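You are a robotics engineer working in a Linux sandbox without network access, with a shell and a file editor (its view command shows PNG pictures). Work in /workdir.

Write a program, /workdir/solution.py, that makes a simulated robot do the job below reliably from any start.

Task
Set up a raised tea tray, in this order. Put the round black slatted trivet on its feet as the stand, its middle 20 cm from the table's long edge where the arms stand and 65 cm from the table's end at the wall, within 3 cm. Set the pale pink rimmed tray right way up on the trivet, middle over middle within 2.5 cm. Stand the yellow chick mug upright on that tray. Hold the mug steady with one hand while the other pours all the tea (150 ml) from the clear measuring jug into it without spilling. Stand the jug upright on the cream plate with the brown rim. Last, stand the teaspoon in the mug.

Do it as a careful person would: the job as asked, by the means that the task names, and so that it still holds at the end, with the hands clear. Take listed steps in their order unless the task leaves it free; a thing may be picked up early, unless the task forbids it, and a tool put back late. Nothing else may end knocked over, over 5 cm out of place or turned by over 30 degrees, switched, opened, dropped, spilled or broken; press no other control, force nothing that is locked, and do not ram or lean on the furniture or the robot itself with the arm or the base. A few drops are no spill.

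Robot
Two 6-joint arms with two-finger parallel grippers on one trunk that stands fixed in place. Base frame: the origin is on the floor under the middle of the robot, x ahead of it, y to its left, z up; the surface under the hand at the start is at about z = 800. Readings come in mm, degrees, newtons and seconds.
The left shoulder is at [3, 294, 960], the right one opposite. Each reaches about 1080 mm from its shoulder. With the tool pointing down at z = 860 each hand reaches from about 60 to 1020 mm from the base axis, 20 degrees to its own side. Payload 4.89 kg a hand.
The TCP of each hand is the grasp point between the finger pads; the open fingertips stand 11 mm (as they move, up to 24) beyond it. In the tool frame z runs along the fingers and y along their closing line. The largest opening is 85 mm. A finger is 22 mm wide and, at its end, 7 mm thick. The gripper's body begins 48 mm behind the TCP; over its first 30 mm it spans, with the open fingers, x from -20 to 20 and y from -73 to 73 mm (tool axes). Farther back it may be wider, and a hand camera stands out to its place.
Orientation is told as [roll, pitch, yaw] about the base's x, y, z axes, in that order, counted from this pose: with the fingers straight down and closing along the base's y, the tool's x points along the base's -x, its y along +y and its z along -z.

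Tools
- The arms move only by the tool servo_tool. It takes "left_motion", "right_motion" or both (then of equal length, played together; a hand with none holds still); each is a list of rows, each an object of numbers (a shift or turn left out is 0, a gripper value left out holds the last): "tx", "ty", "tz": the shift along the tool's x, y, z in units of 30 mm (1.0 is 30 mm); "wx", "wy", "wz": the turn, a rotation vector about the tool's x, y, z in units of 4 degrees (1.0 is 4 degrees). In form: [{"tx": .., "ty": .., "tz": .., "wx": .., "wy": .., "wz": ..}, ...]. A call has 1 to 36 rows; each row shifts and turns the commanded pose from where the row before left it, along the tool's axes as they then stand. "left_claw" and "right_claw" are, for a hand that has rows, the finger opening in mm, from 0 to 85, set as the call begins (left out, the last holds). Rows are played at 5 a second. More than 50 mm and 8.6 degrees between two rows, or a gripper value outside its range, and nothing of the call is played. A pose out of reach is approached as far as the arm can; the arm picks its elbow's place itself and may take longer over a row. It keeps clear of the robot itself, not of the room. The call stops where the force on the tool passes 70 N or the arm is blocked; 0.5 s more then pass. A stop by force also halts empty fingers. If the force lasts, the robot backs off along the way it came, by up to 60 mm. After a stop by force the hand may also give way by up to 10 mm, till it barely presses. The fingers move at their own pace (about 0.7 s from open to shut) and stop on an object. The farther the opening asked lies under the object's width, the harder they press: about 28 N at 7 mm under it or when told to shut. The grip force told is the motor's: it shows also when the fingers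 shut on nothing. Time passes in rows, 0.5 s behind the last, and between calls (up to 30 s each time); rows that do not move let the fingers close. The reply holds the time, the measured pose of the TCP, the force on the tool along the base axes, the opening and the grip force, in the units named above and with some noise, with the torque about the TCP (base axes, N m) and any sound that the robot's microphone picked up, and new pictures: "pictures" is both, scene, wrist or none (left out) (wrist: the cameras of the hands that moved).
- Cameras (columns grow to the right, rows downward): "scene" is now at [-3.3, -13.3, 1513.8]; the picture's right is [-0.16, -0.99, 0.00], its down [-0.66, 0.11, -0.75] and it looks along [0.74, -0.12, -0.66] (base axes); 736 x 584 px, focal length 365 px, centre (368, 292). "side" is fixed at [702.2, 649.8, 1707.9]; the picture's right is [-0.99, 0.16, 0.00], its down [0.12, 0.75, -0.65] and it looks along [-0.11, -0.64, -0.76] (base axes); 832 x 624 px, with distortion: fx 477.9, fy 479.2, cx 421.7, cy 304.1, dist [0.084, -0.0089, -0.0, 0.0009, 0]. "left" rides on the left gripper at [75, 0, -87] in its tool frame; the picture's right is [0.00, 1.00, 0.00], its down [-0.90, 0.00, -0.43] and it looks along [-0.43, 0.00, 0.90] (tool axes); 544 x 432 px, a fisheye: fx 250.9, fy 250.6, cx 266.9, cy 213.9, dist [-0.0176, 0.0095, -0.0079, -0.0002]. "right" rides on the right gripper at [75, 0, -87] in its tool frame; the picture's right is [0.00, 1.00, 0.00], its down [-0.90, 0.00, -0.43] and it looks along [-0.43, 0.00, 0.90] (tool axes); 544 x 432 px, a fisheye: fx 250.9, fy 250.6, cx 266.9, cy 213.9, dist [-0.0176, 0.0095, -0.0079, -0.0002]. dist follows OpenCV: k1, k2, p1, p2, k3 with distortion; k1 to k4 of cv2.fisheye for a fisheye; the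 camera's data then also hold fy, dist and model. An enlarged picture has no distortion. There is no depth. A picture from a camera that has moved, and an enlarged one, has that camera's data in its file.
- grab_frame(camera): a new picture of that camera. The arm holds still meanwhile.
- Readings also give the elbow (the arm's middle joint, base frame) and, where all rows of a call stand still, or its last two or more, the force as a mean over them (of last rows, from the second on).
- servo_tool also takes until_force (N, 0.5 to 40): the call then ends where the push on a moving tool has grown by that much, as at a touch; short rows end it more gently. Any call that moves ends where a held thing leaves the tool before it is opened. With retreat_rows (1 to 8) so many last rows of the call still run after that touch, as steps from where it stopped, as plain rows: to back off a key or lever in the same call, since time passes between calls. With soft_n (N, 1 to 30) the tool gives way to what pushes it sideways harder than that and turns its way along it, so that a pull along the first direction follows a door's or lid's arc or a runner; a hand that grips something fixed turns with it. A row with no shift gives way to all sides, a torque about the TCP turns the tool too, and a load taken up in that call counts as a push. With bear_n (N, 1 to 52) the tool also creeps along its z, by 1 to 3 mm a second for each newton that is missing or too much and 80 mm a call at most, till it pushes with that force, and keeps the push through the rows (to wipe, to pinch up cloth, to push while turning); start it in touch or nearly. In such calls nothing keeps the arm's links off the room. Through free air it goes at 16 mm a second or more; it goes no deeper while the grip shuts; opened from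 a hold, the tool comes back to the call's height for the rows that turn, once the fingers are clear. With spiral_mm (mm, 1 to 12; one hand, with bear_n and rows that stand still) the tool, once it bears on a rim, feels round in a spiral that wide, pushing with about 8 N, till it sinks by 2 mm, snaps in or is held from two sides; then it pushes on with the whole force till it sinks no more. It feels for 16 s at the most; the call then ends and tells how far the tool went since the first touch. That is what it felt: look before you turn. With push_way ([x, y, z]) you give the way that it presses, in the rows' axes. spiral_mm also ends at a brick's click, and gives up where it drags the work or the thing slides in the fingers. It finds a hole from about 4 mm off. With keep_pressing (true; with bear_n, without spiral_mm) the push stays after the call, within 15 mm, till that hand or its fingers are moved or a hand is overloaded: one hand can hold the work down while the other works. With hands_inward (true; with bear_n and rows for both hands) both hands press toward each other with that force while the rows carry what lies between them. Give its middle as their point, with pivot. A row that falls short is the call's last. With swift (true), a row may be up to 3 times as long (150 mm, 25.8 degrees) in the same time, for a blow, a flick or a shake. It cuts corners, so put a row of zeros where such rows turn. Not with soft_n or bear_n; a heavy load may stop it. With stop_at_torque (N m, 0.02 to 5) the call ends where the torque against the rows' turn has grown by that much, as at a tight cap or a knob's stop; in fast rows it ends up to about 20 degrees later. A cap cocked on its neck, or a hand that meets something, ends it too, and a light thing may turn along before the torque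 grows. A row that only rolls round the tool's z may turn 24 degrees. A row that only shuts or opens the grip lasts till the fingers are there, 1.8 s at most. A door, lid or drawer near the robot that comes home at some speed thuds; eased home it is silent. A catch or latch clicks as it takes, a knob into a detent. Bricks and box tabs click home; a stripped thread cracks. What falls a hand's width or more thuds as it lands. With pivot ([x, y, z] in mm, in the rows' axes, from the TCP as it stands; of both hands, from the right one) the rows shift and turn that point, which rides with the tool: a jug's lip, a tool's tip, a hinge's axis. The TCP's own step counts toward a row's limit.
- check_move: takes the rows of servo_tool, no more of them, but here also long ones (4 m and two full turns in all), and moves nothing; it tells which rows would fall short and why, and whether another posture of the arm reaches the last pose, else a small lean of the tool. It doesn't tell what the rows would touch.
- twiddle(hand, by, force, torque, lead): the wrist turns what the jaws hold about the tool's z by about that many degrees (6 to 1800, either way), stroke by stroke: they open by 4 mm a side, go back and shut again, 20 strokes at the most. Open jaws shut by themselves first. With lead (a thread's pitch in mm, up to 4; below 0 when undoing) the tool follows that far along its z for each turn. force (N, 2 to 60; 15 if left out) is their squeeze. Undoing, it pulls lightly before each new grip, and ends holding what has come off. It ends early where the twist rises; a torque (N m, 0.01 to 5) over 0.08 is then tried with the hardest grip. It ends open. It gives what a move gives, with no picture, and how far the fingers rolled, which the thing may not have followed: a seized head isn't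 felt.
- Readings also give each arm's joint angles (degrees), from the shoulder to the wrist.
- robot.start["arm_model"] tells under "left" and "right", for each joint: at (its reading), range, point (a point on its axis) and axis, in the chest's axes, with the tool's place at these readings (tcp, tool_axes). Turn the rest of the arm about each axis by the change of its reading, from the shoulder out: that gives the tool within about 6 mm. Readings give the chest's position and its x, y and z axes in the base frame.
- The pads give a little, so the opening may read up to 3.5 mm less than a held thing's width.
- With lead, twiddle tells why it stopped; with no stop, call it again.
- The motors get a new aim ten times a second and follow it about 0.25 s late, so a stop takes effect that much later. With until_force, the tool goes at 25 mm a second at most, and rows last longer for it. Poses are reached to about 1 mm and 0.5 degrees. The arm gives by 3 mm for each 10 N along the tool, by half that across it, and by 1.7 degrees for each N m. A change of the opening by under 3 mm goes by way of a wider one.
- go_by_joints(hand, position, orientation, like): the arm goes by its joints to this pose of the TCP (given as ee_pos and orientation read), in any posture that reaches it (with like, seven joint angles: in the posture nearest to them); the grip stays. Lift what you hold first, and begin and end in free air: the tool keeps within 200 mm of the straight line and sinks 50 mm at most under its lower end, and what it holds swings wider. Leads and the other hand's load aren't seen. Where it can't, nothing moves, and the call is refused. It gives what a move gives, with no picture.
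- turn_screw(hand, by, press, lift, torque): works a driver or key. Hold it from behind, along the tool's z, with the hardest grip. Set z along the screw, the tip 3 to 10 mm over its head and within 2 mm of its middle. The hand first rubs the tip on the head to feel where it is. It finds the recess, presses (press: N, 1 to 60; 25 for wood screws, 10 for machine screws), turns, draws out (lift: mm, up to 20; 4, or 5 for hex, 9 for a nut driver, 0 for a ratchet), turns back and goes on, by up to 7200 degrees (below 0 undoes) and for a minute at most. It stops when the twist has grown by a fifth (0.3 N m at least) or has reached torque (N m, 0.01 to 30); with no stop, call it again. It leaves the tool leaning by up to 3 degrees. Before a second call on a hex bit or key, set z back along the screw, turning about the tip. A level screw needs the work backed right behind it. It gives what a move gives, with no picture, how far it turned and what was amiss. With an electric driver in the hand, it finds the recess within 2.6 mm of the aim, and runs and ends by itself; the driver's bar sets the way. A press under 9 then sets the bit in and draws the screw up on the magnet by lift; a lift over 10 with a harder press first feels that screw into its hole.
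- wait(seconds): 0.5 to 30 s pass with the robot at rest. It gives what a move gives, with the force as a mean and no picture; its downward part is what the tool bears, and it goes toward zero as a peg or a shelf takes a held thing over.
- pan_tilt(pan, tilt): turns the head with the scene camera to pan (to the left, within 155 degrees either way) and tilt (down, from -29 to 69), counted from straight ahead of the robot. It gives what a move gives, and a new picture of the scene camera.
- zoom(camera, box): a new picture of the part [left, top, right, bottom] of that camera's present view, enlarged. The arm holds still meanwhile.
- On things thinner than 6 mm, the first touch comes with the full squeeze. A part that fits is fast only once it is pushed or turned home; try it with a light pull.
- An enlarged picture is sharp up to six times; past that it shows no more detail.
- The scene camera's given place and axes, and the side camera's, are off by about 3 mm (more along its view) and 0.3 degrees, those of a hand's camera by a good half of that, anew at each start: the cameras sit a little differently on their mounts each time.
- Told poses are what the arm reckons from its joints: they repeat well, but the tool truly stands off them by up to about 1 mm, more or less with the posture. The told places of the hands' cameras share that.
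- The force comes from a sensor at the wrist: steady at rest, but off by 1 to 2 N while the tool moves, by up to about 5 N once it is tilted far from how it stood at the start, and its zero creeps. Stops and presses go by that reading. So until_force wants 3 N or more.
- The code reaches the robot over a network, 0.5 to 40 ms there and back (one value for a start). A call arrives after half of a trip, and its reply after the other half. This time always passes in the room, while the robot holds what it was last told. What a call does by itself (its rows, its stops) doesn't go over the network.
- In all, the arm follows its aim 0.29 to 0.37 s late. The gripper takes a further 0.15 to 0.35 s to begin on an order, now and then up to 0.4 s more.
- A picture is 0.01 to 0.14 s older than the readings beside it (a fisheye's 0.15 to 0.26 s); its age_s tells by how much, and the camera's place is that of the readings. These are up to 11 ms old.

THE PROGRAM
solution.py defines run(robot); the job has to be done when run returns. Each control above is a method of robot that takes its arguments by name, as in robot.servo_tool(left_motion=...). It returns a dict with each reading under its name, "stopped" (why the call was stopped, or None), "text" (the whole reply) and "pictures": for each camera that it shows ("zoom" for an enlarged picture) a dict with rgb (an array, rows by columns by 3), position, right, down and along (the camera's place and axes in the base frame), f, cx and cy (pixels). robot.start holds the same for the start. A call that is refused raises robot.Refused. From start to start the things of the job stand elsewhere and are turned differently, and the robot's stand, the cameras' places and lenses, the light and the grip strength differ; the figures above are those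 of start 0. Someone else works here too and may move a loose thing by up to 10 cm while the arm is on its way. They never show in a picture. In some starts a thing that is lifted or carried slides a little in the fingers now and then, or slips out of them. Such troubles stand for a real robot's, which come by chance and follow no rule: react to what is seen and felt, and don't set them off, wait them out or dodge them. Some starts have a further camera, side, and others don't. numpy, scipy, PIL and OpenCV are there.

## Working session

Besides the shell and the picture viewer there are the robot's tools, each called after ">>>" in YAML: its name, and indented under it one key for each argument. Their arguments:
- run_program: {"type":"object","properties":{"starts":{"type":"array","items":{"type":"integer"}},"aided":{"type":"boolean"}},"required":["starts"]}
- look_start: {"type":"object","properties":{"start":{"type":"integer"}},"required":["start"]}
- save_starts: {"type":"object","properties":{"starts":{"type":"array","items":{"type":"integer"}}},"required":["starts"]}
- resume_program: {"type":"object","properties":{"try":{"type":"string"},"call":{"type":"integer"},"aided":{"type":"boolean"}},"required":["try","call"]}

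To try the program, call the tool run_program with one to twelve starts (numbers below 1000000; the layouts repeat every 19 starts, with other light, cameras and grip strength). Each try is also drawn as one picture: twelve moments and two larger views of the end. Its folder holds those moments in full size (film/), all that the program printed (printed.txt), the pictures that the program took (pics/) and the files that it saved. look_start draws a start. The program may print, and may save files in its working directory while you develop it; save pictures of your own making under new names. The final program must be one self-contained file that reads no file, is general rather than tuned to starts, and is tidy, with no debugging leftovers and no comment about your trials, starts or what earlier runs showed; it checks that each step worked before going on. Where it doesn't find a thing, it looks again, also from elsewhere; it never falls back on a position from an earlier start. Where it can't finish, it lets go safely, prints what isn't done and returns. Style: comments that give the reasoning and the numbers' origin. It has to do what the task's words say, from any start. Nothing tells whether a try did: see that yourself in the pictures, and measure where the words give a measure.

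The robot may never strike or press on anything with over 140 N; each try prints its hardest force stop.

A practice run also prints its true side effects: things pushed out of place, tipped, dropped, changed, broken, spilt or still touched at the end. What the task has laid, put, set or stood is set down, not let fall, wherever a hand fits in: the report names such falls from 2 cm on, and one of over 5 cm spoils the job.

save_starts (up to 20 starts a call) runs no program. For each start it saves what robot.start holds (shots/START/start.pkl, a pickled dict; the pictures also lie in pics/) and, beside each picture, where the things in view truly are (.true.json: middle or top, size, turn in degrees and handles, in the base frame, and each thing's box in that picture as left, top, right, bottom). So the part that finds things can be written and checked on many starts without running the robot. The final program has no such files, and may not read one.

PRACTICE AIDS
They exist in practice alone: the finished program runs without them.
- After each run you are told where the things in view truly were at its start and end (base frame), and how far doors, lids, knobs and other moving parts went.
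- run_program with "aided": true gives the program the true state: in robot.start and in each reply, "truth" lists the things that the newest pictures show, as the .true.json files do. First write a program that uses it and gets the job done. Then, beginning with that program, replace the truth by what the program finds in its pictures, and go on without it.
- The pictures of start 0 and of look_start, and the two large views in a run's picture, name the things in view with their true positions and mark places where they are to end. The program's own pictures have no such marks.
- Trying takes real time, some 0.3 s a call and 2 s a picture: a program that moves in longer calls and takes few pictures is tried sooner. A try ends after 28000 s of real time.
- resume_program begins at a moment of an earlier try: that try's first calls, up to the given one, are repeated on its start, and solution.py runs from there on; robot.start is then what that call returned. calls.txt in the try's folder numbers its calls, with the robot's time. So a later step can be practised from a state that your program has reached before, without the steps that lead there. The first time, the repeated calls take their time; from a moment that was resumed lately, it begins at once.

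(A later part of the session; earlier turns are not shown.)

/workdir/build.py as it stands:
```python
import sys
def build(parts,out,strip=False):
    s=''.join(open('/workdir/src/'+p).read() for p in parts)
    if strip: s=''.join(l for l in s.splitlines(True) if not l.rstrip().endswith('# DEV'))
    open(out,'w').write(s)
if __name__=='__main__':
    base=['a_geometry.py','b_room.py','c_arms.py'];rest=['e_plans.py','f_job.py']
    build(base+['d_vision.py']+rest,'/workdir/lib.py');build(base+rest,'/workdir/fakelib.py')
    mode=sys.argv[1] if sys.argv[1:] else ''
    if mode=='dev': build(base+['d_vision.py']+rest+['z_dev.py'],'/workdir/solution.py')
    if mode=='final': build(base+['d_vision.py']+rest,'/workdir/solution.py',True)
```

>>> run_program:
  starts: [174,176,141,154,178,136,159,181,182,183,184,185]
  aided: true

```text
start 174: the program ran to its end; ended at 458 s after 192 calls; force stops 0; side effects: none; picture: runs/031_start174/film.png
truly, at the start (base frame, mm): trivet middle [550.0, 286.0, 809.0], turned 178.0 degrees; back table top [740.0, 134.0, 800.0], turned 90.0 degrees; small tray middle [503.0, -284.0, 810.0], turned 90.0 degrees; chick mug middle [801.0, -560.0, 857.0], turned 58.0 degrees; measuring jug middle [832.0, 52.0, 872.0], turned 107.0 degrees; side plate middle [904.0, 445.0, 809.0], turned -28.0 degrees; teaspoon middle [844.0, -128.0, 807.0], turned 27.0 degrees
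truly, at the end (base frame, mm): trivet middle [625.0, 29.0, 809.0], turned 176.0 degrees; back table top [740.0, 134.0, 800.0], turned 90.0 degrees; small tray middle [621.0, 30.0, 828.0], turned 90.0 degrees; chick mug middle [610.0, 22.0, 878.0], turned -47.0 degrees; measuring jug middle [897.0, 453.0, 877.0], turned 122.0 degrees; side plate middle [904.0, 445.0, 809.0], turned -28.0 degrees; teaspoon middle [628.0, 27.0, 893.0], turned 132.0 degrees
truly, parts that move: lamp head turns from -30 (shut) to 50 (open) degrees: -0.4 at the start, -0.4 to -0.4 on the way, -0.4 at the end; lamp button slides from 0 (shut) to 2 (open) mm: -0 at the start, -0 to -0 on the way, -0 at the end; thermometer button slides from 0 (shut) to 2 (open) mm: -0 at the start, -0 to -0 on the way, -0 at the end
Trying to stand the spoon in the mug: the spoon is no longer seen where it was.
All steps are done.
calls 192 clock 458.0 cpu 33.7

start 176: the program ran to its end; ended at 496 s after 218 calls; force stops 0; side effects: none; picture: runs/031_start176/film.png
truly, at the start (base frame, mm): trivet middle [647.0, 309.0, 809.0], turned 101.0 degrees; back table top [790.0, 134.0, 800.0], turned 90.0 degrees; small tray middle [667.0, -268.0, 810.0], turned 90.0 degrees; chick mug middle [908.0, -332.0, 857.0], turned 45.0 degrees; measuring jug middle [908.0, 55.0, 872.0], turned 64.0 degrees; side plate middle [932.0, 305.0, 809.0], turned -123.0 degrees; teaspoon middle [908.0, -161.0, 807.0], turned 22.0 degrees; lamp head middle [1002.0, -452.0, 1135.0], turned to -0.4 degrees (shut -30.0, open 50.0)
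truly, at the end (base frame, mm): trivet middle [676.0, 24.0, 809.0], turned 99.0 degrees; back table top [790.0, 134.0, 800.0], turned 90.0 degrees; small tray middle [677.0, 30.0, 828.0], turned 90.0 degrees; chick mug middle [679.0, 8.0, 878.0], turned -24.0 degrees; measuring jug middle [937.0, 316.0, 877.0], turned 76.0 degrees; side plate middle [932.0, 305.0, 809.0], turned -123.0 degrees; teaspoon middle [689.0, 17.0, 892.0], turned 152.0 degrees
truly, parts that move: lamp head turns from -30 (shut) to 50 (open) degrees: -0.4 at the start, -0.4 to -0.4 on the way, -0.4 at the end; lamp button slides from 0 (shut) to 2 (open) mm: -0 at the start, -0 to -0 on the way, -0 at the end; thermometer button slides from 0 (shut) to 2 (open) mm: -0 at the start, -0 to -0 on the way, -0 at the end
Trying to set the tray on the trivet: the right arm stopped: stopped in row 11 (right hand): the held thing left the tool; the commanded pose is now the measured one.
Trying to stand the mug on the tray: the mug is no longer seen where it was.
Trying to stand the spoon in the mug: the right arm stopped: stopped in row 6 (right hand): the held thing left the tool; the commanded pose is now the measured one.
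Trying to stand the spoon in the mug: the right arm stopped: stopped in row 14 (right hand): the held thing left the tool; the commanded pose is now the measured one.
Trying to stand the spoon in the mug: the right arm stopped: stopped in row 5 (right hand): the held thing left the tool; the commanded pose is now the measured one.
All steps are done.
calls 218 clock 496.2 cpu 41.2

start 141: the program ran to its end; ended at 422 s after 177 calls; force stops 0; side effects: none; picture: runs/031_start141/film.png
truly, at the start (base frame, mm): trivet middle [595.0, 264.0, 809.0], turned -91.0 degrees; back table top [790.0, 134.0, 800.0], turned 90.0 degrees; small tray middle [580.0, -257.0, 810.0], turned 90.0 degrees; chick mug middle [715.0, -544.0, 857.0], turned -135.0 degrees; measuring jug middle [939.0, -129.0, 872.0], turned 21.0 degrees; side plate middle [812.0, 259.0, 809.0], turned 175.0 degrees; teaspoon middle [829.0, -369.0, 807.0], turned 145.0 degrees
truly, at the end (base frame, mm): trivet middle [680.0, 22.0, 809.0], turned -90.0 degrees; back table top [790.0, 134.0, 800.0], turned 90.0 degrees; small tray middle [680.0, 23.0, 828.0], turned 90.0 degrees; chick mug middle [683.0, 11.0, 878.0], turned -23.0 degrees; measuring jug middle [816.0, 270.0, 877.0], turned 78.0 degrees; side plate middle [812.0, 259.0, 809.0], turned 175.0 degrees; teaspoon middle [695.0, 22.0, 892.0], turned 155.0 degrees
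truly, parts that move: lamp head turns from -30 (shut) to 50 (open) degrees: -0.4 at the start, -0.4 to -0.4 on the way, -0.4 at the end; lamp button slides from 0 (shut) to 2 (open) mm: -0 at the start, -0 to -0 on the way, -0 at the end; thermometer button slides from 0 (shut) to 2 (open) mm: -0 at the start, -0 to -0 on the way, -0 at the end
All steps are done.
calls 177 clock 422.4 cpu 38.0

start 154: the program ran to its end; ended at 384 s after 158 calls; force stops 0; side effects: none; picture: runs/031_start154/film.png
truly, at the start (base frame, mm): trivet middle [621.0, 10.0, 809.0], turned -128.0 degrees; back table top [790.0, 84.0, 800.0], turned 90.0 degrees; small tray middle [553.0, -410.0, 810.0], turned 90.0 degrees; chick mug middle [896.0, -426.0, 857.0], turned 62.0 degrees; measuring jug middle [922.0, -30.0, 872.0], turned -59.0 degrees; side plate middle [893.0, 262.0, 809.0], turned -88.0 degrees; teaspoon middle [757.0, -244.0, 807.0], turned -29.0 degrees
truly, at the end (base frame, mm): trivet middle [679.0, -27.0, 809.0], turned -128.0 degrees; back table top [790.0, 84.0, 800.0], turned 90.0 degrees; small tray middle [679.0, -31.0, 828.0], turned 90.0 degrees; chick mug middle [680.0, -52.0, 878.0], turned -28.0 degrees; measuring jug middle [895.0, 248.0, 877.0], turned -78.0 degrees; side plate middle [893.0, 262.0, 809.0], turned -88.0 degrees; teaspoon middle [677.0, -19.0, 892.0], turned -95.0 degrees
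truly, parts that move: lamp head turns from -30 (shut) to 50 (open) degrees: -0.4 at the start, -0.4 to -0.4 on the way, -0.4 at the end; lamp button slides from 0 (shut) to 2 (open) mm: -0 at the start, -0 to -0 on the way, -0 at the end; thermometer button slides from 0 (shut) to 2 (open) mm: -0 at the start, -0 to -0 on the way, -0 at the end
All steps are done.
calls 158 clock 383.9 cpu 34.7

start 178: the program ran to its end; ended at 421 s after 176 calls; force stops 0; side effects: none; picture: runs/031_start178/film.png
truly, at the start (base frame, mm): trivet middle [530.0, 152.0, 809.0], turned 103.0 degrees; back table top [690.0, 84.0, 800.0], turned 90.0 degrees; small tray middle [531.0, -295.0, 810.0], turned 90.0 degrees; chick mug middle [767.0, -490.0, 857.0], turned -169.0 degrees; measuring jug middle [872.0, -18.0, 872.0], turned 113.0 degrees; side plate middle [777.0, 328.0, 809.0], turned 91.0 degrees; teaspoon middle [761.0, -312.0, 807.0], turned -168.0 degrees; lamp head middle [902.0, -502.0, 1135.0], turned to -0.4 degrees (shut -30.0, open 50.0)
truly, at the end (base frame, mm): trivet middle [583.0, -29.0, 809.0], turned 104.0 degrees; back table top [690.0, 84.0, 800.0], turned 90.0 degrees; small tray middle [582.0, -28.0, 828.0], turned 90.0 degrees; chick mug middle [584.0, -45.0, 878.0], turned -18.0 degrees; measuring jug middle [777.0, 336.0, 877.0], turned 90.0 degrees; side plate middle [777.0, 328.0, 809.0], turned 91.0 degrees; teaspoon middle [580.0, -10.0, 892.0], turned -93.0 degrees
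truly, parts that move: lamp head turns from -30 (shut) to 50 (open) degrees: -0.4 at the start, -0.4 to -0.4 on the way, -0.4 at the end; lamp button slides from 0 (shut) to 2 (open) mm: -0 at the start, -0 to -0 on the way, -0 at the end; thermometer button slides from 0 (shut) to 2 (open) mm: -0 at the start, -0 to -0 on the way, -0 at the end
All steps are done.
calls 176 clock 420.6 cpu 41.9

start 136: the program ran to its end; ended at 438 s after 179 calls; force stops 0; side effects: none; picture: runs/031_start136/film.png
truly, at the start (base frame, mm): trivet middle [550.0, 286.0, 809.0], turned 178.0 degrees; back table top [740.0, 134.0, 800.0], turned 90.0 degrees; small tray middle [503.0, -284.0, 810.0], turned 90.0 degrees; chick mug middle [801.0, -560.0, 857.0], turned 58.0 degrees; measuring jug middle [832.0, 52.0, 872.0], turned 107.0 degrees; side plate middle [904.0, 445.0, 809.0], turned -28.0 degrees; teaspoon middle [844.0, -128.0, 807.0], turned 27.0 degrees
truly, at the end (base frame, mm): trivet middle [627.0, 21.0, 809.0], turned 177.0 degrees; back table top [740.0, 134.0, 800.0], turned 90.0 degrees; small tray middle [626.0, 22.0, 828.0], turned 90.0 degrees; chick mug middle [615.0, 13.0, 878.0], turned -24.0 degrees; measuring jug middle [899.0, 462.0, 877.0], turned 124.0 degrees; side plate middle [904.0, 445.0, 809.0], turned -28.0 degrees; teaspoon middle [625.0, 22.0, 892.0], turned 154.0 degrees
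truly, parts that move: lamp head turns from -30 (shut) to 50 (open) degrees: -0.4 at the start, -0.4 to -0.4 on the way, -0.4 at the end; lamp button slides from 0 (shut) to 2 (open) mm: -0 at the start, -0 to -0 on the way, -0 at the end; thermometer button slides from 0 (shut) to 2 (open) mm: -0 at the start, -0 to -0 on the way, -0 at the end
Trying to set the tray on the trivet: the left arm stopped: stopped in row 9 (left hand): the held thing left the tool; the commanded pose is now the measured one.
All steps are done.
calls 179 clock 437.5 cpu 30.9

start 159: the program ran to its end; ended at 511 s after 223 calls; force stops 0; side effects: none; picture: runs/031_start159/film.png
truly, at the start (base frame, mm): trivet middle [530.0, 152.0, 809.0], turned 103.0 degrees; back table top [690.0, 84.0, 800.0], turned 90.0 degrees; small tray middle [531.0, -295.0, 810.0], turned 90.0 degrees; chick mug middle [767.0, -490.0, 857.0], turned -169.0 degrees; measuring jug middle [872.0, -18.0, 872.0], turned 113.0 degrees; side plate middle [777.0, 328.0, 809.0], turned 91.0 degrees; teaspoon middle [761.0, -312.0, 807.0], turned -168.0 degrees
truly, at the end (base frame, mm): trivet middle [581.0, -20.0, 809.0], turned 105.0 degrees; back table top [690.0, 84.0, 800.0], turned 90.0 degrees; small tray middle [580.0, -24.0, 828.0], turned 90.0 degrees; chick mug middle [561.0, -42.0, 878.0], turned -26.0 degrees; measuring jug middle [770.0, 338.0, 877.0], turned 120.0 degrees; side plate middle [777.0, 328.0, 809.0], turned 91.0 degrees; teaspoon middle [559.0, -6.0, 893.0], turned -100.0 degrees
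truly, parts that move: lamp head turns from -30 (shut) to 50 (open) degrees: -0.4 at the start, -0.4 to -0.4 on the way, -0.4 at the end; lamp button slides from 0 (shut) to 2 (open) mm: -0 at the start, -0 to -0 on the way, -0 at the end; thermometer button slides from 0 (shut) to 2 (open) mm: -0 at the start, -0 to -0 on the way, -0 at the end
Trying to set the tray on the trivet: the tray is no longer seen where it was.
Trying to stand the spoon in the mug: the right arm stopped: stopped in row 8 (right hand): the held thing left the tool; the commanded pose is now the measured one.
All steps are done.
calls 223 clock 510.8 cpu 55.1

start 181: the program ran to its end; ended at 546 s after 233 calls; force stops 0; side effects: none; picture: runs/031_start181/film.png
truly, at the start (base frame, mm): trivet middle [547.0, 257.0, 809.0], turned -57.0 degrees; back table top [740.0, 184.0, 800.0], turned 90.0 degrees; small tray middle [566.0, -302.0, 810.0], turned 90.0 degrees; chick mug middle [842.0, -384.0, 857.0], turned -149.0 degrees; measuring jug middle [914.0, 61.0, 872.0], turned 161.0 degrees; side plate middle [933.0, 330.0, 809.0], turned 83.0 degrees; teaspoon middle [805.0, -160.0, 807.0], turned 118.0 degrees
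truly, at the end (base frame, mm): trivet middle [626.0, 71.0, 809.0], turned -57.0 degrees; back table top [740.0, 184.0, 800.0], turned 90.0 degrees; small tray middle [627.0, 69.0, 828.0], turned 90.0 degrees; chick mug middle [629.0, 55.0, 878.0], turned -22.0 degrees; measuring jug middle [938.0, 349.0, 877.0], turned 91.0 degrees; side plate middle [933.0, 330.0, 809.0], turned 83.0 degrees; teaspoon middle [618.0, 55.0, 891.0], turned 63.0 degrees
truly, parts that move: lamp head turns from -30 (shut) to 50 (open) degrees: -0.4 at the start, -0.4 to -0.4 on the way, -0.4 at the end; lamp button slides from 0 (shut) to 2 (open) mm: -0 at the start, -0 to -0 on the way, -0 at the end; thermometer button slides from 0 (shut) to 2 (open) mm: -0 at the start, -0 to -0 on the way, -0 at the end
Trying to set the tray on the trivet: the right arm stopped: stopped in row 23 (right hand): the held thing left the tool; the commanded pose is now the measured one.
Trying to stand the spoon in the mug: the spoon is not between the fingers (gap 0.0 mm).
Trying to stand the spoon in the mug: the right arm stopped: stopped in row 8 (right hand): the held thing left the tool; the commanded pose is now the measured one.
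All steps are done.
calls 233 clock 546.0 cpu 45.4

start 182: the program ran to its end; ended at 411 s after 177 calls; force stops 0; side effects: none; picture: runs/031_start182/film.png
truly, at the start (base frame, mm): trivet middle [469.0, 171.0, 809.0], turned 21.0 degrees; back table top [690.0, 84.0, 800.0], turned 90.0 degrees; small tray middle [477.0, -347.0, 810.0], turned 90.0 degrees; chick mug middle [704.0, -540.0, 857.0], turned 178.0 degrees; measuring jug middle [813.0, -22.0, 872.0], turned -35.0 degrees; side plate middle [818.0, 346.0, 809.0], turned -17.0 degrees; teaspoon middle [699.0, -363.0, 807.0], turned 151.0 degrees
truly, at the end (base frame, mm): trivet middle [578.0, -24.0, 809.0], turned 20.0 degrees; back table top [690.0, 84.0, 800.0], turned 90.0 degrees; small tray middle [579.0, -24.0, 828.0], turned 90.0 degrees; chick mug middle [581.0, -37.0, 878.0], turned -21.0 degrees; measuring jug middle [810.0, 359.0, 877.0], turned 120.0 degrees; side plate middle [818.0, 346.0, 809.0], turned -17.0 degrees; teaspoon middle [593.0, -26.0, 892.0], turned 159.0 degrees
truly, parts that move: lamp head turns from -30 (shut) to 50 (open) degrees: -0.4 at the start, -0.4 to -0.4 on the way, -0.4 at the end; lamp button slides from 0 (shut) to 2 (open) mm: -0 at the start, -0 to -0 on the way, -0 at the end; thermometer button slides from 0 (shut) to 2 (open) mm: -0 at the start, -0 to -0 on the way, -0 at the end
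All steps are done.
calls 177 clock 411.3 cpu 36.2

start 183: the program ran to its end; ended at 422 s after 176 calls; force stops 0; side effects: none; picture: runs/031_start183/film.png
truly, at the start (base frame, mm): trivet middle [518.0, 154.0, 809.0], turned -80.0 degrees; back table top [740.0, 134.0, 800.0], turned 90.0 degrees; small tray middle [712.0, -259.0, 810.0], turned 90.0 degrees; chick mug middle [957.0, -369.0, 857.0], turned -14.0 degrees; measuring jug middle [887.0, -7.0, 872.0], turned -20.0 degrees; side plate middle [856.0, 269.0, 809.0], turned 24.0 degrees; teaspoon middle [957.0, -161.0, 807.0], turned 156.0 degrees
truly, at the end (base frame, mm): trivet middle [629.0, 22.0, 809.0], turned -82.0 degrees; back table top [740.0, 134.0, 800.0], turned 90.0 degrees; small tray middle [629.0, 23.0, 828.0], turned 90.0 degrees; chick mug middle [637.0, 1.0, 878.0], turned -17.0 degrees; measuring jug middle [854.0, 287.0, 877.0], turned 90.0 degrees; side plate middle [856.0, 269.0, 809.0], turned 24.0 degrees; teaspoon middle [648.0, 21.0, 892.0], turned -167.0 degrees
truly, parts that move: lamp head turns from -30 (shut) to 50 (open) degrees: -0.4 at the start, -0.4 to -0.4 on the way, -0.4 at the end; lamp button slides from 0 (shut) to 2 (open) mm: -0 at the start, -0 to -0 on the way, -0 at the end; thermometer button slides from 0 (shut) to 2 (open) mm: -0 at the start, -0 to -0 on the way, -0 at the end
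All steps are done.
calls 176 clock 422.2 cpu 41.8

start 184: the program ran to its end; ended at 502 s after 211 calls; force stops 0; side effects: none; picture: runs/031_start184/film.png
truly, at the start (base frame, mm): trivet middle [535.0, 310.0, 809.0], turned -10.0 degrees; back table top [690.0, 134.0, 800.0], turned 90.0 degrees; small tray middle [518.0, -248.0, 810.0], turned 90.0 degrees; chick mug middle [852.0, -380.0, 857.0], turned 7.0 degrees; measuring jug middle [892.0, 67.0, 872.0], turned 5.0 degrees; side plate middle [839.0, 308.0, 809.0], turned 30.0 degrees; teaspoon middle [724.0, -240.0, 807.0], turned -85.0 degrees
truly, at the end (base frame, mm): trivet middle [577.0, 26.0, 809.0], turned -11.0 degrees; back table top [690.0, 134.0, 800.0], turned 90.0 degrees; small tray middle [572.0, 29.0, 828.0], turned 90.0 degrees; chick mug middle [568.0, 5.0, 878.0], turned -24.0 degrees; measuring jug middle [835.0, 323.0, 877.0], turned 99.0 degrees; side plate middle [839.0, 308.0, 809.0], turned 30.0 degrees; teaspoon middle [556.0, 9.0, 893.0], turned 66.0 degrees
truly, parts that move: lamp head turns from -30 (shut) to 50 (open) degrees: -0.4 at the start, -0.4 to -0.4 on the way, -0.4 at the end; lamp button slides from 0 (shut) to 2 (open) mm: -0 at the start, -0 to -0 on the way, -0 at the end; thermometer button slides from 0 (shut) to 2 (open) mm: -0 at the start, -0 to -0 on the way, -0 at the end
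Trying to stand the spoon in the mug: the spoon is no longer seen where it was.
Trying to stand the spoon in the mug: the right arm stopped: stopped in row 7 (right hand): the held thing left the tool; the commanded pose is now the measured one.
All steps are done.
calls 211 clock 502.2 cpu 43.1

start 185: the program ran to its end; ended at 420 s after 176 calls; force stops 0; side effects: none; picture: runs/031_start185/film.png
truly, at the start (base frame, mm): trivet middle [618.0, 180.0, 809.0], turned -114.0 degrees; back table top [740.0, 84.0, 800.0], turned 90.0 degrees; small tray middle [548.0, -357.0, 810.0], turned 90.0 degrees; chick mug middle [815.0, -448.0, 857.0], turned 34.0 degrees; measuring jug middle [900.0, -40.0, 872.0], turned 110.0 degrees; side plate middle [936.0, 375.0, 809.0], turned 75.0 degrees; teaspoon middle [895.0, -242.0, 807.0], turned -132.0 degrees; lamp head middle [952.0, -502.0, 1135.0], turned to -0.4 degrees (shut -30.0, open 50.0)
truly, at the end (base frame, mm): trivet middle [632.0, -33.0, 809.0], turned -114.0 degrees; back table top [740.0, 84.0, 800.0], turned 90.0 degrees; small tray middle [630.0, -31.0, 828.0], turned 105.0 degrees; chick mug middle [634.0, -51.0, 878.0], turned -18.0 degrees; measuring jug middle [936.0, 388.0, 877.0], turned 106.0 degrees; side plate middle [936.0, 375.0, 809.0], turned 75.0 degrees; teaspoon middle [637.0, -18.0, 892.0], turned -121.0 degrees
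truly, parts that move: lamp head turns from -30 (shut) to 50 (open) degrees: -0.4 at the start, -0.4 to -0.4 on the way, -0.4 at the end; lamp button slides from 0 (shut) to 2 (open) mm: -0 at the start, -0 to -0 on the way, -0 at the end; thermometer button slides from 0 (shut) to 2 (open) mm: -0 at the start, -0 to -0 on the way, -0 at the end
All steps are done.
calls 176 clock 419.7 cpu 39.4
```

```bash
cd /workdir; for s in 176 159 181 184; do echo "=== $s"; grep -E "@@ spoon|left the|spoon.*(take|travel|carry|set_down)" runs/031_start$s/log.txt | grep -v -E "##|from_hand|reach_for|set_fingers|park" | sed -E 's/ F\[.*M\[[^]]*\]//; s/stopped in row/row/; s/\(right hand\): the held thing left the tool/LEFT/' | cut -c1-150; done
```

```text
=== 176
 37   81.2 tray>move>set_down>carry r n19 [566.8, -147.0, 880.5] [-15.0, 0.1, 90.0] gap 0.0 19.4 STOP row 11 LEFT | stopped in row 11 (right hand): th
141  328.6 spoon>measure>look_down>travel r n23 [878.0, -117.2, 935.9] [0.0, 15.4, 119.6] gap 85.1 0.0
143  333.6 spoon>take>close_on>travel r n18 [878.7, -174.5, 895.1] [0.2, -40.0, 21.3] gap 85.1 0.1
150  345.8 spoon>take>close_on>feel r n7 [878.9, -174.7, 824.8] [0.2, -40.0, 21.3] gap 28.1 0.0 STOP row 6 (right hand): touch
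151  347.0 spoon>take>close_on r n3 [878.9, -174.7, 824.8] [0.2, -40.0, 21.3] gap 28.1 0.1
153  352.1 spoon>take r n6 [878.9, -174.9, 843.4] [0.2, -40.0, 21.3] gap 0.0 19.0 STOP row 6 LEFT | stopped in row 6 (right hand): the held thing left
      @@ spoon off [-1.0, 1.0, -17.0] tilt 5 (supposed 0) gap 0.0 low 799.0
      @@ spoon off [-1.0, 1.0, -17.0] tilt 5 (supposed 0) gap 28.1 low 799.0
156  361.2 spoon>measure>look_down>travel r n18 [884.1, -120.5, 936.7] [0.0, 15.6, 120.2] gap 85.1 0.0
158  366.0 spoon>take>close_on>travel r n18 [880.4, -175.7, 895.7] [0.3, -40.0, 21.4] gap 85.1 0.1
165  378.0 spoon>take>close_on>feel r n7 [879.8, -176.0, 824.8] [0.1, -40.0, 21.6] gap 28.5 0.0 STOP row 6 (right hand): touch
166  379.2 spoon>take>close_on r n3 [879.9, -176.1, 824.8] [0.1, -40.0, 21.6] gap 28.5 0.1
168  383.9 spoon>take r n6 [880.6, -175.8, 843.5] [0.1, -39.9, 21.6] gap 7.6 24.5
      @@ spoon off [-3.0, -0.0, 1.0] tilt 5 (supposed 0) gap 7.6 low 817.0
      @@ spoon off [-3.0, 0.0, 1.0] tilt 5 (supposed 0) gap 7.6 low 842.0
170  388.7 spoon>travel r n30 [783.8, -219.8, 895.0] [-26.4, 0.6, 53.6] gap 0.0 17.8 STOP row 14 LEFT | stopped in row 14 (right hand): the held thing
      @@ spoon off [61.0, 6.0, -27.0] tilt 0 (supposed 47) gap 0.0 low 800.0
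      @@ spoon off [61.0, 5.0, -28.0] tilt 0 (supposed 47) gap 28.1 low 800.0
175  400.1 spoon>measure>look_down>travel r n10 [802.9, -174.9, 937.2] [0.3, 15.1, 90.4] gap 85.1 0.1
177  405.5 spoon>take>close_on>travel r n20 [844.3, -197.1, 876.1] [15.9, -11.8, -28.7] gap 85.1 0.0
178  410.2 spoon>take>close_on>travel r n20 [809.1, -230.3, 894.8] [-0.2, 50.1, -144.0] gap 85.1 0.1
185  422.0 spoon>take>close_on>feel r n7 [808.9, -230.0, 823.2] [-0.2, 50.1, -144.0] gap 28.5 0.1 STOP row 6 (right hand): touch
186  423.2 spoon>take>close_on r n3 [808.9, -230.0, 823.2] [-0.2, 50.1, -144.0] gap 28.5 0.1
188  427.9 spoon>take r n6 [808.8, -230.0, 842.0] [-0.2, 50.1, -144.0] gap 7.6 25.1
      @@ spoon off [-0.0, -0.0, 0.0] tilt 0 (supposed 0) gap 7.6 low 818.0
189  429.9 spoon r n5 [808.9, -229.9, 867.2] [-0.2, 50.1, -144.0] gap 0.0 18.6 STOP row 5 LEFT | stopped in row 5 (right hand): the held thing left th
      @@ spoon off [-10.0, -1.0, -43.0] tilt 5 (supposed 0) gap 0.0 low 799.0
      @@ spoon off [-10.0, -1.0, -43.0] tilt 5 (supposed 0) gap 28.1 low 799.0
192  437.1 spoon>measure>look_down>travel r n8 [794.8, -232.9, 936.3] [0.0, 15.6, -149.8] gap 84.7 0.1
194  440.1 spoon>take>close_on>travel r n8 [802.8, -234.1, 895.2] [0.1, 50.0, -144.1] gap 84.7 0.1
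201  452.4 spoon>take>close_on>feel r n7 [802.9, -234.1, 823.4] [0.0, 50.0, -144.1] gap 28.1 0.0 STOP row 6 (right hand): touch
202  453.6 spoon>take>close_on r n3 [802.9, -234.1, 823.5] [0.0, 50.0, -144.1] gap 28.1 0.0
204  458.1 spoon>take r n6 [803.0, -234.0, 841.7] [0.0, 50.0, -144.1] gap 7.6 24.2
      @@ spoon off [-2.0, -0.0, 1.0] tilt 5 (supposed 0) gap 7.6 low 817.0
      @@ spoon off [-2.0, 0.0, 1.0] tilt 5 (supposed 0) gap 7.6 low 842.0
206  466.4 spoon>travel r n30 [657.2, -277.9, 943.2] [0.2, -45.1, -60.1] gap 7.6 24.6
      @@ spoon off [-2.0, 0.0, 1.0] tilt 95 (supposed 95) gap 7.6 low 841.0
207  468.4 spoon>travel r n7 [657.0, -278.1, 1057.4] [0.1, -45.0, -60.1] gap 7.6 25.0
      @@ spoon off [-2.0, -0.0, 1.0] tilt 95 (supposed 95) gap 7.6 low 955.0
208  472.3 spoon>travel r n16 [644.8, 42.1, 1078.3] [0.1, -45.1, -30.0] gap 7.6 25.1
      @@ spoon off [-2.0, 0.0, 0.0] tilt 95 (supposed 95) gap 7.6 low 976.0
      @@ spoon off [-2.0, 0.0, 1.0] tilt 81 (supposed 81) gap 7.6 low 897.0
      @@ spoon off [-3.0, -0.0, 1.0] tilt 78 (supposed 78) gap 7.6 low 825.0
      @@ spoon off [-2.0, -1.0, -10.0] tilt 70 (supposed 78) gap 28.5 low 823.0
=== 159
142  341.8 spoon>measure>look_down>travel r n18 [751.9, -260.8, 936.4] [0.0, 15.7, 89.9] gap 85.3 0.1
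144  349.5 spoon>move>take>close_on>travel r n14 [775.1, -310.5, 896.3] [-0.3, 10.2, 11.7] gap 85.3 0.0
151  361.9 spoon>move>take>close_on>feel r n7 [775.2, -310.8, 825.0] [-0.3, 10.2, 11.7] gap 27.9 0.3 STOP row 6 (right hand): touch
152  363.2 spoon>move>take>close_on r n3 [775.2, -310.7, 825.1] [-0.3, 10.2, 11.7] gap 27.9 0.2
154  367.9 spoon>move>take r n6 [775.0, -310.6, 843.7] [-0.3, 10.2, 11.7] gap 7.1 41.4
      @@ spoon off [-4.0, 0.0, 0.0] tilt 1 (supposed 0) gap 7.1 low 818.0
155  370.0 spoon>move>set_down>carry r n7 [746.3, -281.6, 850.6] [0.4, 9.8, 29.8] gap 7.1 41.4
      @@ spoon off [-4.0, 0.0, 0.0] tilt 2 (supposed 0) gap 7.1 low 824.0
156  372.5 spoon>move>set_down>feel r n11 [746.5, -281.6, 825.5] [0.4, 9.8, 29.8] gap 7.1 41.1 STOP row 10 (right hand): touch
      @@ spoon off [-4.0, 0.0, 1.0] tilt 2 (supposed 0) gap 7.1 low 800.0
      @@ spoon off [-4.0, -1.0, 1.0] tilt 5 (supposed 0) gap 27.9 low 799.0
158  377.1 spoon>move>set_down>let_go r n7 [757.1, -276.2, 894.5] [0.4, 9.7, 29.8] gap 27.9 0.0
159  379.3 spoon>measure>look_down>travel r n4 [772.8, -267.3, 935.9] [-0.3, 15.6, 30.0] gap 85.3 0.0
161  381.5 spoon>take>close_on>travel r n5 [754.1, -276.8, 897.0] [0.0, 29.9, 28.0] gap 85.3 0.0
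168  393.8 spoon>take>close_on>feel r n7 [754.2, -277.4, 825.8] [0.0, 30.0, 28.0] gap 28.6 0.3 STOP row 6 (right hand): touch
169  395.1 spoon>take>close_on r n3 [754.2, -277.4, 825.8] [0.0, 30.0, 28.0] gap 28.6 0.0
171  399.8 spoon>take r n6 [754.4, -277.4, 844.4] [0.0, 29.9, 28.0] gap 7.1 42.3
      @@ spoon off [-4.0, 1.0, 0.0] tilt 5 (supposed 0) gap 7.1 low 817.0
      @@ spoon off [-4.0, 0.0, 0.0] tilt 5 (supposed 0) gap 7.1 low 842.0
173  403.7 spoon>travel r n23 [713.7, -321.1, 959.9] [5.7, 10.2, 28.1] gap 0.0 30.6 STOP row 8 LEFT | stopped in row 8 (right hand): the held thing le
      @@ spoon off [-29.0, 0.0, -144.0] tilt 0 (supposed 21) gap 0.0 low 800.0
      @@ spoon off [-27.0, 3.0, -146.0] tilt 0 (supposed 21) gap 27.9 low 800.0
178  414.9 spoon>measure>look_down>travel r n11 [739.3, -298.8, 938.8] [-0.2, 15.4, 29.8] gap 84.7 0.1
180  417.3 spoon>measure>look_down>travel r n4 [797.4, -256.7, 938.6] [-0.2, 15.5, 29.8] gap 84.7 0.1
182  422.8 spoon>move>take>close_on>travel r n4 [776.1, -272.5, 899.8] [-0.1, 19.9, 21.4] gap 84.7 0.0
189  435.6 spoon>move>take>close_on>feel r n7 [776.0, -273.0, 825.8] [0.0, 20.0, 21.4] gap 28.6 0.4 STOP row 7 (right hand): touch
190  436.9 spoon>move>take>close_on r n3 [776.0, -272.9, 825.8] [-0.1, 20.0, 21.4] gap 28.6 0.1
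192  441.6 spoon>move>take r n6 [775.9, -272.8, 844.3] [-0.1, 19.9, 21.4] gap 7.1 41.3
      @@ spoon off [-4.0, 0.0, 1.0] tilt 4 (supposed 0) gap 7.1 low 817.0
193  443.2 spoon>move>set_down>carry r n5 [749.8, -280.1, 851.4] [-0.1, 19.8, 29.8] gap 7.1 41.7
      @@ spoon off [-3.0, 1.0, 0.0] tilt 4 (supposed 0) gap 7.1 low 824.0
194  445.7 spoon>move>set_down>feel r n11 [750.1, -280.1, 826.5] [-0.1, 19.8, 29.8] gap 7.1 41.4 STOP row 9 (right hand): touch
      @@ spoon off [-3.0, 0.0, 0.0] tilt 4 (supposed 0) gap 7.1 low 799.0
      @@ spoon off [-3.0, 0.0, 0.0] tilt 5 (supposed 0) gap 27.9 low 799.0
196  450.8 spoon>move>set_down>let_go r n7 [770.4, -267.8, 892.4] [-0.1, 19.8, 29.8] gap 27.9 0.0
197  452.3 spoon>measure>look_down>travel r n4 [772.8, -266.4, 936.0] [-0.2, 15.5, 29.8] gap 85.3 0.1
199  454.8 spoon>take>close_on>travel r n5 [753.8, -279.0, 896.9] [0.0, 30.1, 28.1] gap 85.3 0.1
206  467.2 spoon>take>close_on>feel r n7 [754.0, -279.2, 825.9] [0.0, 30.2, 28.1] gap 27.9 0.0 STOP row 6 (right hand): touch
207  468.4 spoon>take>close_on r n3 [754.0, -279.2, 826.0] [0.0, 30.1, 28.1] gap 27.9 0.0
209  473.1 spoon>take r n6 [753.6, -279.1, 844.1] [0.0, 30.1, 28.1] gap 7.1 41.7
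      @@ spoon off [-4.0, 1.0, 1.0] tilt 5 (supposed 0) gap 7.1 low 817.0
      @@ spoon off [-4.0, 1.0, 1.0] tilt 5 (supposed 0) gap 7.1 low 841.0
211  480.3 spoon>travel r n23 [547.7, -430.2, 934.8] [-0.4, -64.9, 30.3] gap 7.1 41.8
      @@ spoon off [-4.0, 1.0, -0.0] tilt 95 (supposed 95) gap 7.1 low 843.0
212  482.3 spoon>travel r n7 [547.2, -430.6, 1047.6] [-0.2, -64.9, 30.2] gap 7.1 41.7
      @@ spoon off [-4.0, 0.0, 0.0] tilt 95 (supposed 95) gap 7.1 low 956.0
213  486.6 spoon>travel r n18 [556.6, -53.8, 1068.1] [-0.4, -64.8, 90.5] gap 7.1 41.2
      @@ spoon off [-6.0, 0.0, 1.0] tilt 95 (supposed 95) gap 7.1 low 978.0
      @@ spoon off [-5.0, 0.0, 0.0] tilt 80 (supposed 80) gap 7.1 low 899.0
      @@ spoon off [-6.0, -0.0, 0.0] tilt 78 (supposed 78) gap 7.1 low 835.0
      @@ spoon off [6.0, 2.0, -7.0] tilt 72 (supposed 78) gap 27.9 low 824.0
=== 181
 37   83.5 tray>move>set_down>carry r n23 [523.3, 71.5, 876.9] [15.3, -0.2, -90.2] gap 0.0 35.8 STOP row 23 LEFT | stopped in row 23 (right hand): the
148  345.8 spoon>measure>look_down>travel l n15 [744.5, -159.9, 935.2] [-0.5, 15.5, 179.8] gap 85.3 0.0
151  361.7 spoon>move>take>close_on>travel r n20 [816.2, -176.0, 895.3] [-0.1, 10.1, -62.5] gap 85.3 0.0
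158  373.5 spoon>move>take>close_on>feel r n7 [815.8, -176.3, 826.1] [-0.1, 10.1, -62.5] gap 28.6 0.0 STOP row 5 (right hand): touch
159  374.7 spoon>move>take>close_on r n3 [815.9, -176.3, 826.1] [-0.1, 10.1, -62.5] gap 28.6 0.0
161  379.4 spoon>move>take r n6 [815.6, -176.5, 844.7] [-0.1, 10.1, -62.5] gap 7.5 43.6
      @@ spoon off [2.0, 0.0, -1.0] tilt 1 (supposed 0) gap 7.5 low 817.0
162  381.6 spoon>move>set_down>carry r n8 [836.0, -99.9, 851.0] [-0.1, 10.1, -90.0] gap 7.5 43.9
      @@ spoon off [1.0, -0.0, -1.0] tilt 1 (supposed 0) gap 7.5 low 824.0
163  384.0 spoon>move>set_down>feel r n11 [836.6, -100.2, 826.8] [-0.1, 10.1, -89.9] gap 7.5 43.6 STOP row 10 (right hand): touch
      @@ spoon off [1.0, 1.0, -1.0] tilt 2 (supposed 0) gap 7.5 low 800.0
      @@ spoon off [1.0, 1.0, -1.0] tilt 0 (supposed 0) gap 27.9 low 800.0
165  388.9 spoon>move>set_down>let_go r n7 [836.2, -112.2, 895.4] [-0.1, 10.1, -90.0] gap 27.9 0.2
166  390.4 spoon>measure>look_down>travel r n4 [835.5, -129.6, 935.7] [0.0, 15.4, -90.3] gap 84.7 0.0
168  393.3 spoon>take>close_on>travel r n7 [834.9, -113.3, 893.8] [0.1, 50.0, -90.3] gap 84.7 0.1
175  405.2 spoon>take>close_on>feel r n7 [834.8, -114.1, 824.7] [0.0, 50.2, -90.4] gap 27.9 0.0 STOP row 6 (right hand): touch
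176  406.4 spoon>take>close_on r n3 [834.8, -114.1, 824.8] [0.0, 50.1, -90.4] gap 27.9 0.0
178  411.1 spoon>take r n6 [834.7, -113.9, 843.3] [0.0, 50.1, -90.4] gap 0.0 35.2
      @@ spoon off [-5.0, 3.0, -19.0] tilt 13 (supposed 0) gap 0.0 low 797.0
      @@ spoon off [-5.0, 3.0, -19.0] tilt 13 (supposed 0) gap 27.9 low 797.0
181  418.2 spoon>measure>look_down>travel r n8 [834.9, -126.2, 936.4] [0.0, 15.4, -90.0] gap 85.3 0.1
183  420.8 spoon>take>close_on>travel r n6 [829.4, -111.4, 896.5] [0.4, 39.8, -90.0] gap 85.3 0.2
190  432.9 spoon>take>close_on>feel r n7 [830.0, -111.0, 826.4] [0.3, 39.9, -90.1] gap 27.9 0.5 STOP row 6 (right hand): touch
191  434.1 spoon>take>close_on r n3 [829.9, -110.9, 826.4] [0.3, 39.9, -90.0] gap 27.9 0.0
193  438.7 spoon>take r n6 [829.6, -110.7, 845.3] [0.4, 39.8, -90.0] gap 7.1 43.4
      @@ spoon off [-4.0, -0.0, -0.0] tilt 13 (supposed 0) gap 7.1 low 815.0
      @@ spoon off [-4.0, -0.0, -1.0] tilt 13 (supposed 0) gap 7.1 low 840.0
195  447.4 spoon>travel r n32 [773.8, -303.0, 939.2] [-0.6, -54.7, -29.6] gap 7.1 43.0
      @@ spoon off [-3.0, -0.0, 1.0] tilt 95 (supposed 95) gap 7.1 low 841.0
196  449.4 spoon>travel r n7 [774.6, -302.0, 1053.4] [-0.2, -54.8, -29.9] gap 7.1 43.1
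      @@ spoon off [-3.0, 1.0, 1.0] tilt 95 (supposed 95) gap 7.1 low 955.0
197  451.5 spoon>travel r n20 [746.1, -186.9, 1059.5] [-0.2, -55.2, -21.3] gap 0.0 35.4 STOP row 8 LEFT | stopped in row 8 (right hand): the held thin
      @@ spoon off [217.0, 103.0, 64.0] tilt 176 (supposed 95) gap 0.0 low 797.0
      @@ spoon off [217.0, 102.0, 64.0] tilt 176 (supposed 95) gap 27.9 low 797.0
204  474.6 spoon>measure>look_down>travel r n19 [797.3, -240.9, 935.8] [0.0, 15.5, -60.1] gap 84.7 0.0
206  477.5 spoon>measure>look_down>travel r n7 [732.8, -299.4, 935.7] [-0.1, 15.4, -30.4] gap 84.7 0.0
209  489.8 spoon>take>close_on>travel l n34 [644.7, -283.4, 892.6] [-0.1, 49.6, -174.4] gap 85.3 0.1
216  501.6 spoon>take>close_on>feel l n7 [644.2, -283.1, 823.5] [0.0, 49.6, -174.3] gap 28.6 0.1 STOP row 5 (left hand): touch
217  502.9 spoon>take>close_on l n3 [644.2, -283.1, 823.5] [0.0, 49.6, -174.3] gap 28.6 0.0
219  507.3 spoon>take l n6 [644.2, -283.3, 842.0] [0.0, 49.6, -174.3] gap 8.5 44.0
      @@ spoon off [9.0, 1.0, 2.0] tilt 178 (supposed 0) gap 8.5 low 816.0
      @@ spoon off [9.0, 1.0, 1.0] tilt 178 (supposed 0) gap 8.5 low 840.0
221  515.9 spoon>travel l n31 [643.3, -231.1, 942.8] [0.3, -44.8, -120.2] gap 8.5 43.8
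      @@ spoon off [8.0, -0.0, 2.0] tilt 83 (supposed 95) gap 8.5 low 830.0
222  517.9 spoon>travel l n7 [642.7, -231.1, 1057.6] [0.3, -44.7, -120.2] gap 8.5 44.4
      @@ spoon off [8.0, -1.0, 2.0] tilt 83 (supposed 95) gap 8.5 low 945.0
223  521.7 spoon>travel l n16 [644.5, 103.3, 1078.9] [-0.3, -44.8, -119.8] gap 8.5 44.0
      @@ spoon off [8.0, -0.0, 2.0] tilt 83 (supposed 95) gap 8.5 low 966.0
      @@ spoon off [8.0, 0.0, 2.0] tilt 98 (supposed 80) gap 8.5 low 888.0
      @@ spoon off [8.0, 0.0, 1.0] tilt 100 (supposed 78) gap 8.5 low 826.0
      @@ spoon off [9.0, -1.0, -17.0] tilt 116 (supposed 78) gap 28.6 low 825.0
=== 184
132  315.9 spoon>measure>look_down>travel l n16 [662.9, -236.0, 934.5] [-0.2, 15.3, 179.7] gap 85.3 0.1
135  328.0 spoon>take>close_on>travel r n19 [719.0, -212.6, 894.3] [0.4, 40.0, 95.4] gap 85.3 0.1
141  339.5 spoon>take>close_on r n5 [718.9, -213.0, 893.7] [0.4, 40.0, 95.4] gap 28.8 0.1
142  341.3 spoon>measure>look_down>travel r n5 [707.3, -169.6, 945.5] [-6.3, 25.9, 87.5] gap 84.8 0.1
144  343.6 spoon>measure>look_down>travel r n4 [673.5, -107.0, 950.1] [-11.1, 21.3, 86.1] gap 84.8 0.0
146  350.5 spoon>move>take>close_on>travel r n10 [698.8, -148.8, 894.2] [0.4, -29.8, 92.0] gap 84.8 0.1
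153  362.4 spoon>move>take>close_on>feel r n7 [698.6, -148.2, 825.2] [0.2, -29.9, 92.1] gap 28.4 0.1 STOP row 6 (right hand): touch
154  363.6 spoon>move>take>close_on r n3 [698.5, -148.2, 825.2] [0.1, -29.9, 92.2] gap 28.4 0.1
156  368.8 spoon>move>take r n6 [698.2, -148.1, 843.3] [0.1, -29.9, 92.2] gap 7.6 34.4
      @@ spoon off [-5.0, 1.0, 1.0] tilt 17 (supposed 0) gap 7.6 low 813.0
157  371.2 spoon>move>set_down>carry r n9 [787.7, -163.4, 851.2] [-0.1, -30.2, 90.1] gap 7.6 35.0
      @@ spoon off [-5.0, 1.0, 2.0] tilt 18 (supposed 0) gap 7.6 low 821.0
158  373.8 spoon>move>set_down>feel r n11 [787.6, -163.3, 825.5] [-0.1, -30.3, 90.1] gap 7.6 34.8 STOP row 10 (right hand): touch
      @@ spoon off [-5.0, 1.0, 1.0] tilt 18 (supposed 0) gap 7.6 low 796.0
      @@ spoon off [-5.0, 1.0, 1.0] tilt 18 (supposed 0) gap 28.0 low 796.0
160  378.5 spoon>move>set_down>let_go r n7 [787.5, -198.4, 885.9] [-0.1, -30.3, 90.1] gap 28.0 0.0
161  381.9 spoon>measure>look_down>travel r n13 [745.4, -160.8, 936.2] [0.2, 15.6, 149.8] gap 85.3 0.1
163  385.6 spoon>take>close_on>travel r n12 [789.1, -147.9, 895.6] [-0.1, 40.2, 91.2] gap 85.3 0.1
170  397.7 spoon>take>close_on>feel r n7 [788.8, -148.2, 824.2] [-0.1, 40.2, 91.2] gap 28.4 0.5 STOP row 6 (right hand): touch
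171  399.0 spoon>take>close_on r n3 [788.8, -148.2, 824.2] [-0.1, 40.2, 91.2] gap 28.4 0.0
173  403.7 spoon>take r n6 [788.6, -149.0, 842.6] [-0.1, 40.2, 91.2] gap 7.6 34.3
      @@ spoon off [-0.0, 1.0, 1.0] tilt 18 (supposed 0) gap 7.6 low 813.0
      @@ spoon off [-0.0, 0.0, 1.0] tilt 18 (supposed 0) gap 7.6 low 838.0
175  412.5 spoon>travel r n32 [665.2, -323.9, 939.4] [0.1, -54.6, 29.5] gap 7.6 35.3
      @@ spoon off [-1.0, -0.0, -0.0] tilt 96 (supposed 95) gap 7.6 low 840.0
176  414.4 spoon>travel r n7 [669.4, -325.7, 1031.5] [0.2, -54.5, 29.4] gap 0.0 28.3 STOP row 7 LEFT | stopped in row 7 (right hand): the held thing l
      @@ spoon off [200.0, -21.0, -79.0] tilt 176 (supposed 95) gap 0.0 low 797.0
      @@ spoon off [201.0, -20.0, -79.0] tilt 176 (supposed 95) gap 28.0 low 797.0
183  436.6 spoon>measure>look_down>travel r n16 [693.5, -261.5, 936.8] [-0.2, 15.6, 90.2] gap 85.3 0.1
185  439.2 spoon>measure>look_down>travel r n5 [756.4, -202.6, 937.1] [0.0, 15.6, 90.1] gap 85.3 0.1
187  442.0 spoon>take>close_on>travel r n7 [774.0, -223.2, 898.0] [-0.1, 30.0, 62.8] gap 85.3 0.0
194  454.7 spoon>take>close_on>feel r n7 [774.6, -223.1, 825.0] [0.0, 30.0, 62.9] gap 28.0 0.3 STOP row 7 (right hand): touch
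195  455.9 spoon>take>close_on r n3 [774.6, -223.1, 825.1] [-0.1, 30.0, 62.9] gap 28.0 0.0
197  460.7 spoon>take r n6 [774.7, -223.0, 843.8] [-0.1, 30.0, 62.9] gap 7.6 35.2
      @@ spoon off [2.0, -0.0, -5.0] tilt 172 (supposed 0) gap 7.6 low 801.0
      @@ spoon off [2.0, 0.0, -5.0] tilt 172 (supposed 0) gap 7.6 low 826.0
199  469.3 spoon>travel r n31 [720.8, -315.6, 933.7] [-0.4, -65.0, 14.8] gap 7.6 34.7
      @@ spoon off [-0.0, -1.0, -6.0] tilt 77 (supposed 95) gap 7.6 low 840.0
200  471.4 spoon>travel r n7 [720.1, -315.8, 1047.8] [-0.4, -65.0, 14.8] gap 7.6 34.7
      @@ spoon off [-0.0, -1.0, -6.0] tilt 77 (supposed 95) gap 7.6 low 954.0
201  475.5 spoon>travel r n17 [555.8, -13.9, 1068.9] [-0.2, -65.3, 74.9] gap 7.6 34.8
      @@ spoon off [-0.0, -0.0, -7.0] tilt 76 (supposed 95) gap 7.6 low 975.0
      @@ spoon off [-1.0, -1.0, -6.0] tilt 91 (supposed 80) gap 7.6 low 894.0
      @@ spoon off [-1.0, -1.0, -6.0] tilt 94 (supposed 78) gap 7.6 low 828.0
      @@ spoon off [12.0, -4.0, 21.0] tilt 70 (supposed 78) gap 28.0 low 825.0
```

```bash
cd /workdir; python build.py final; python lint.py; cp solution.py good_v2.py; wc -l solution.py
```

```text
1691 lines; longest 100 ; dev marks 0
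1691 solution.py
```

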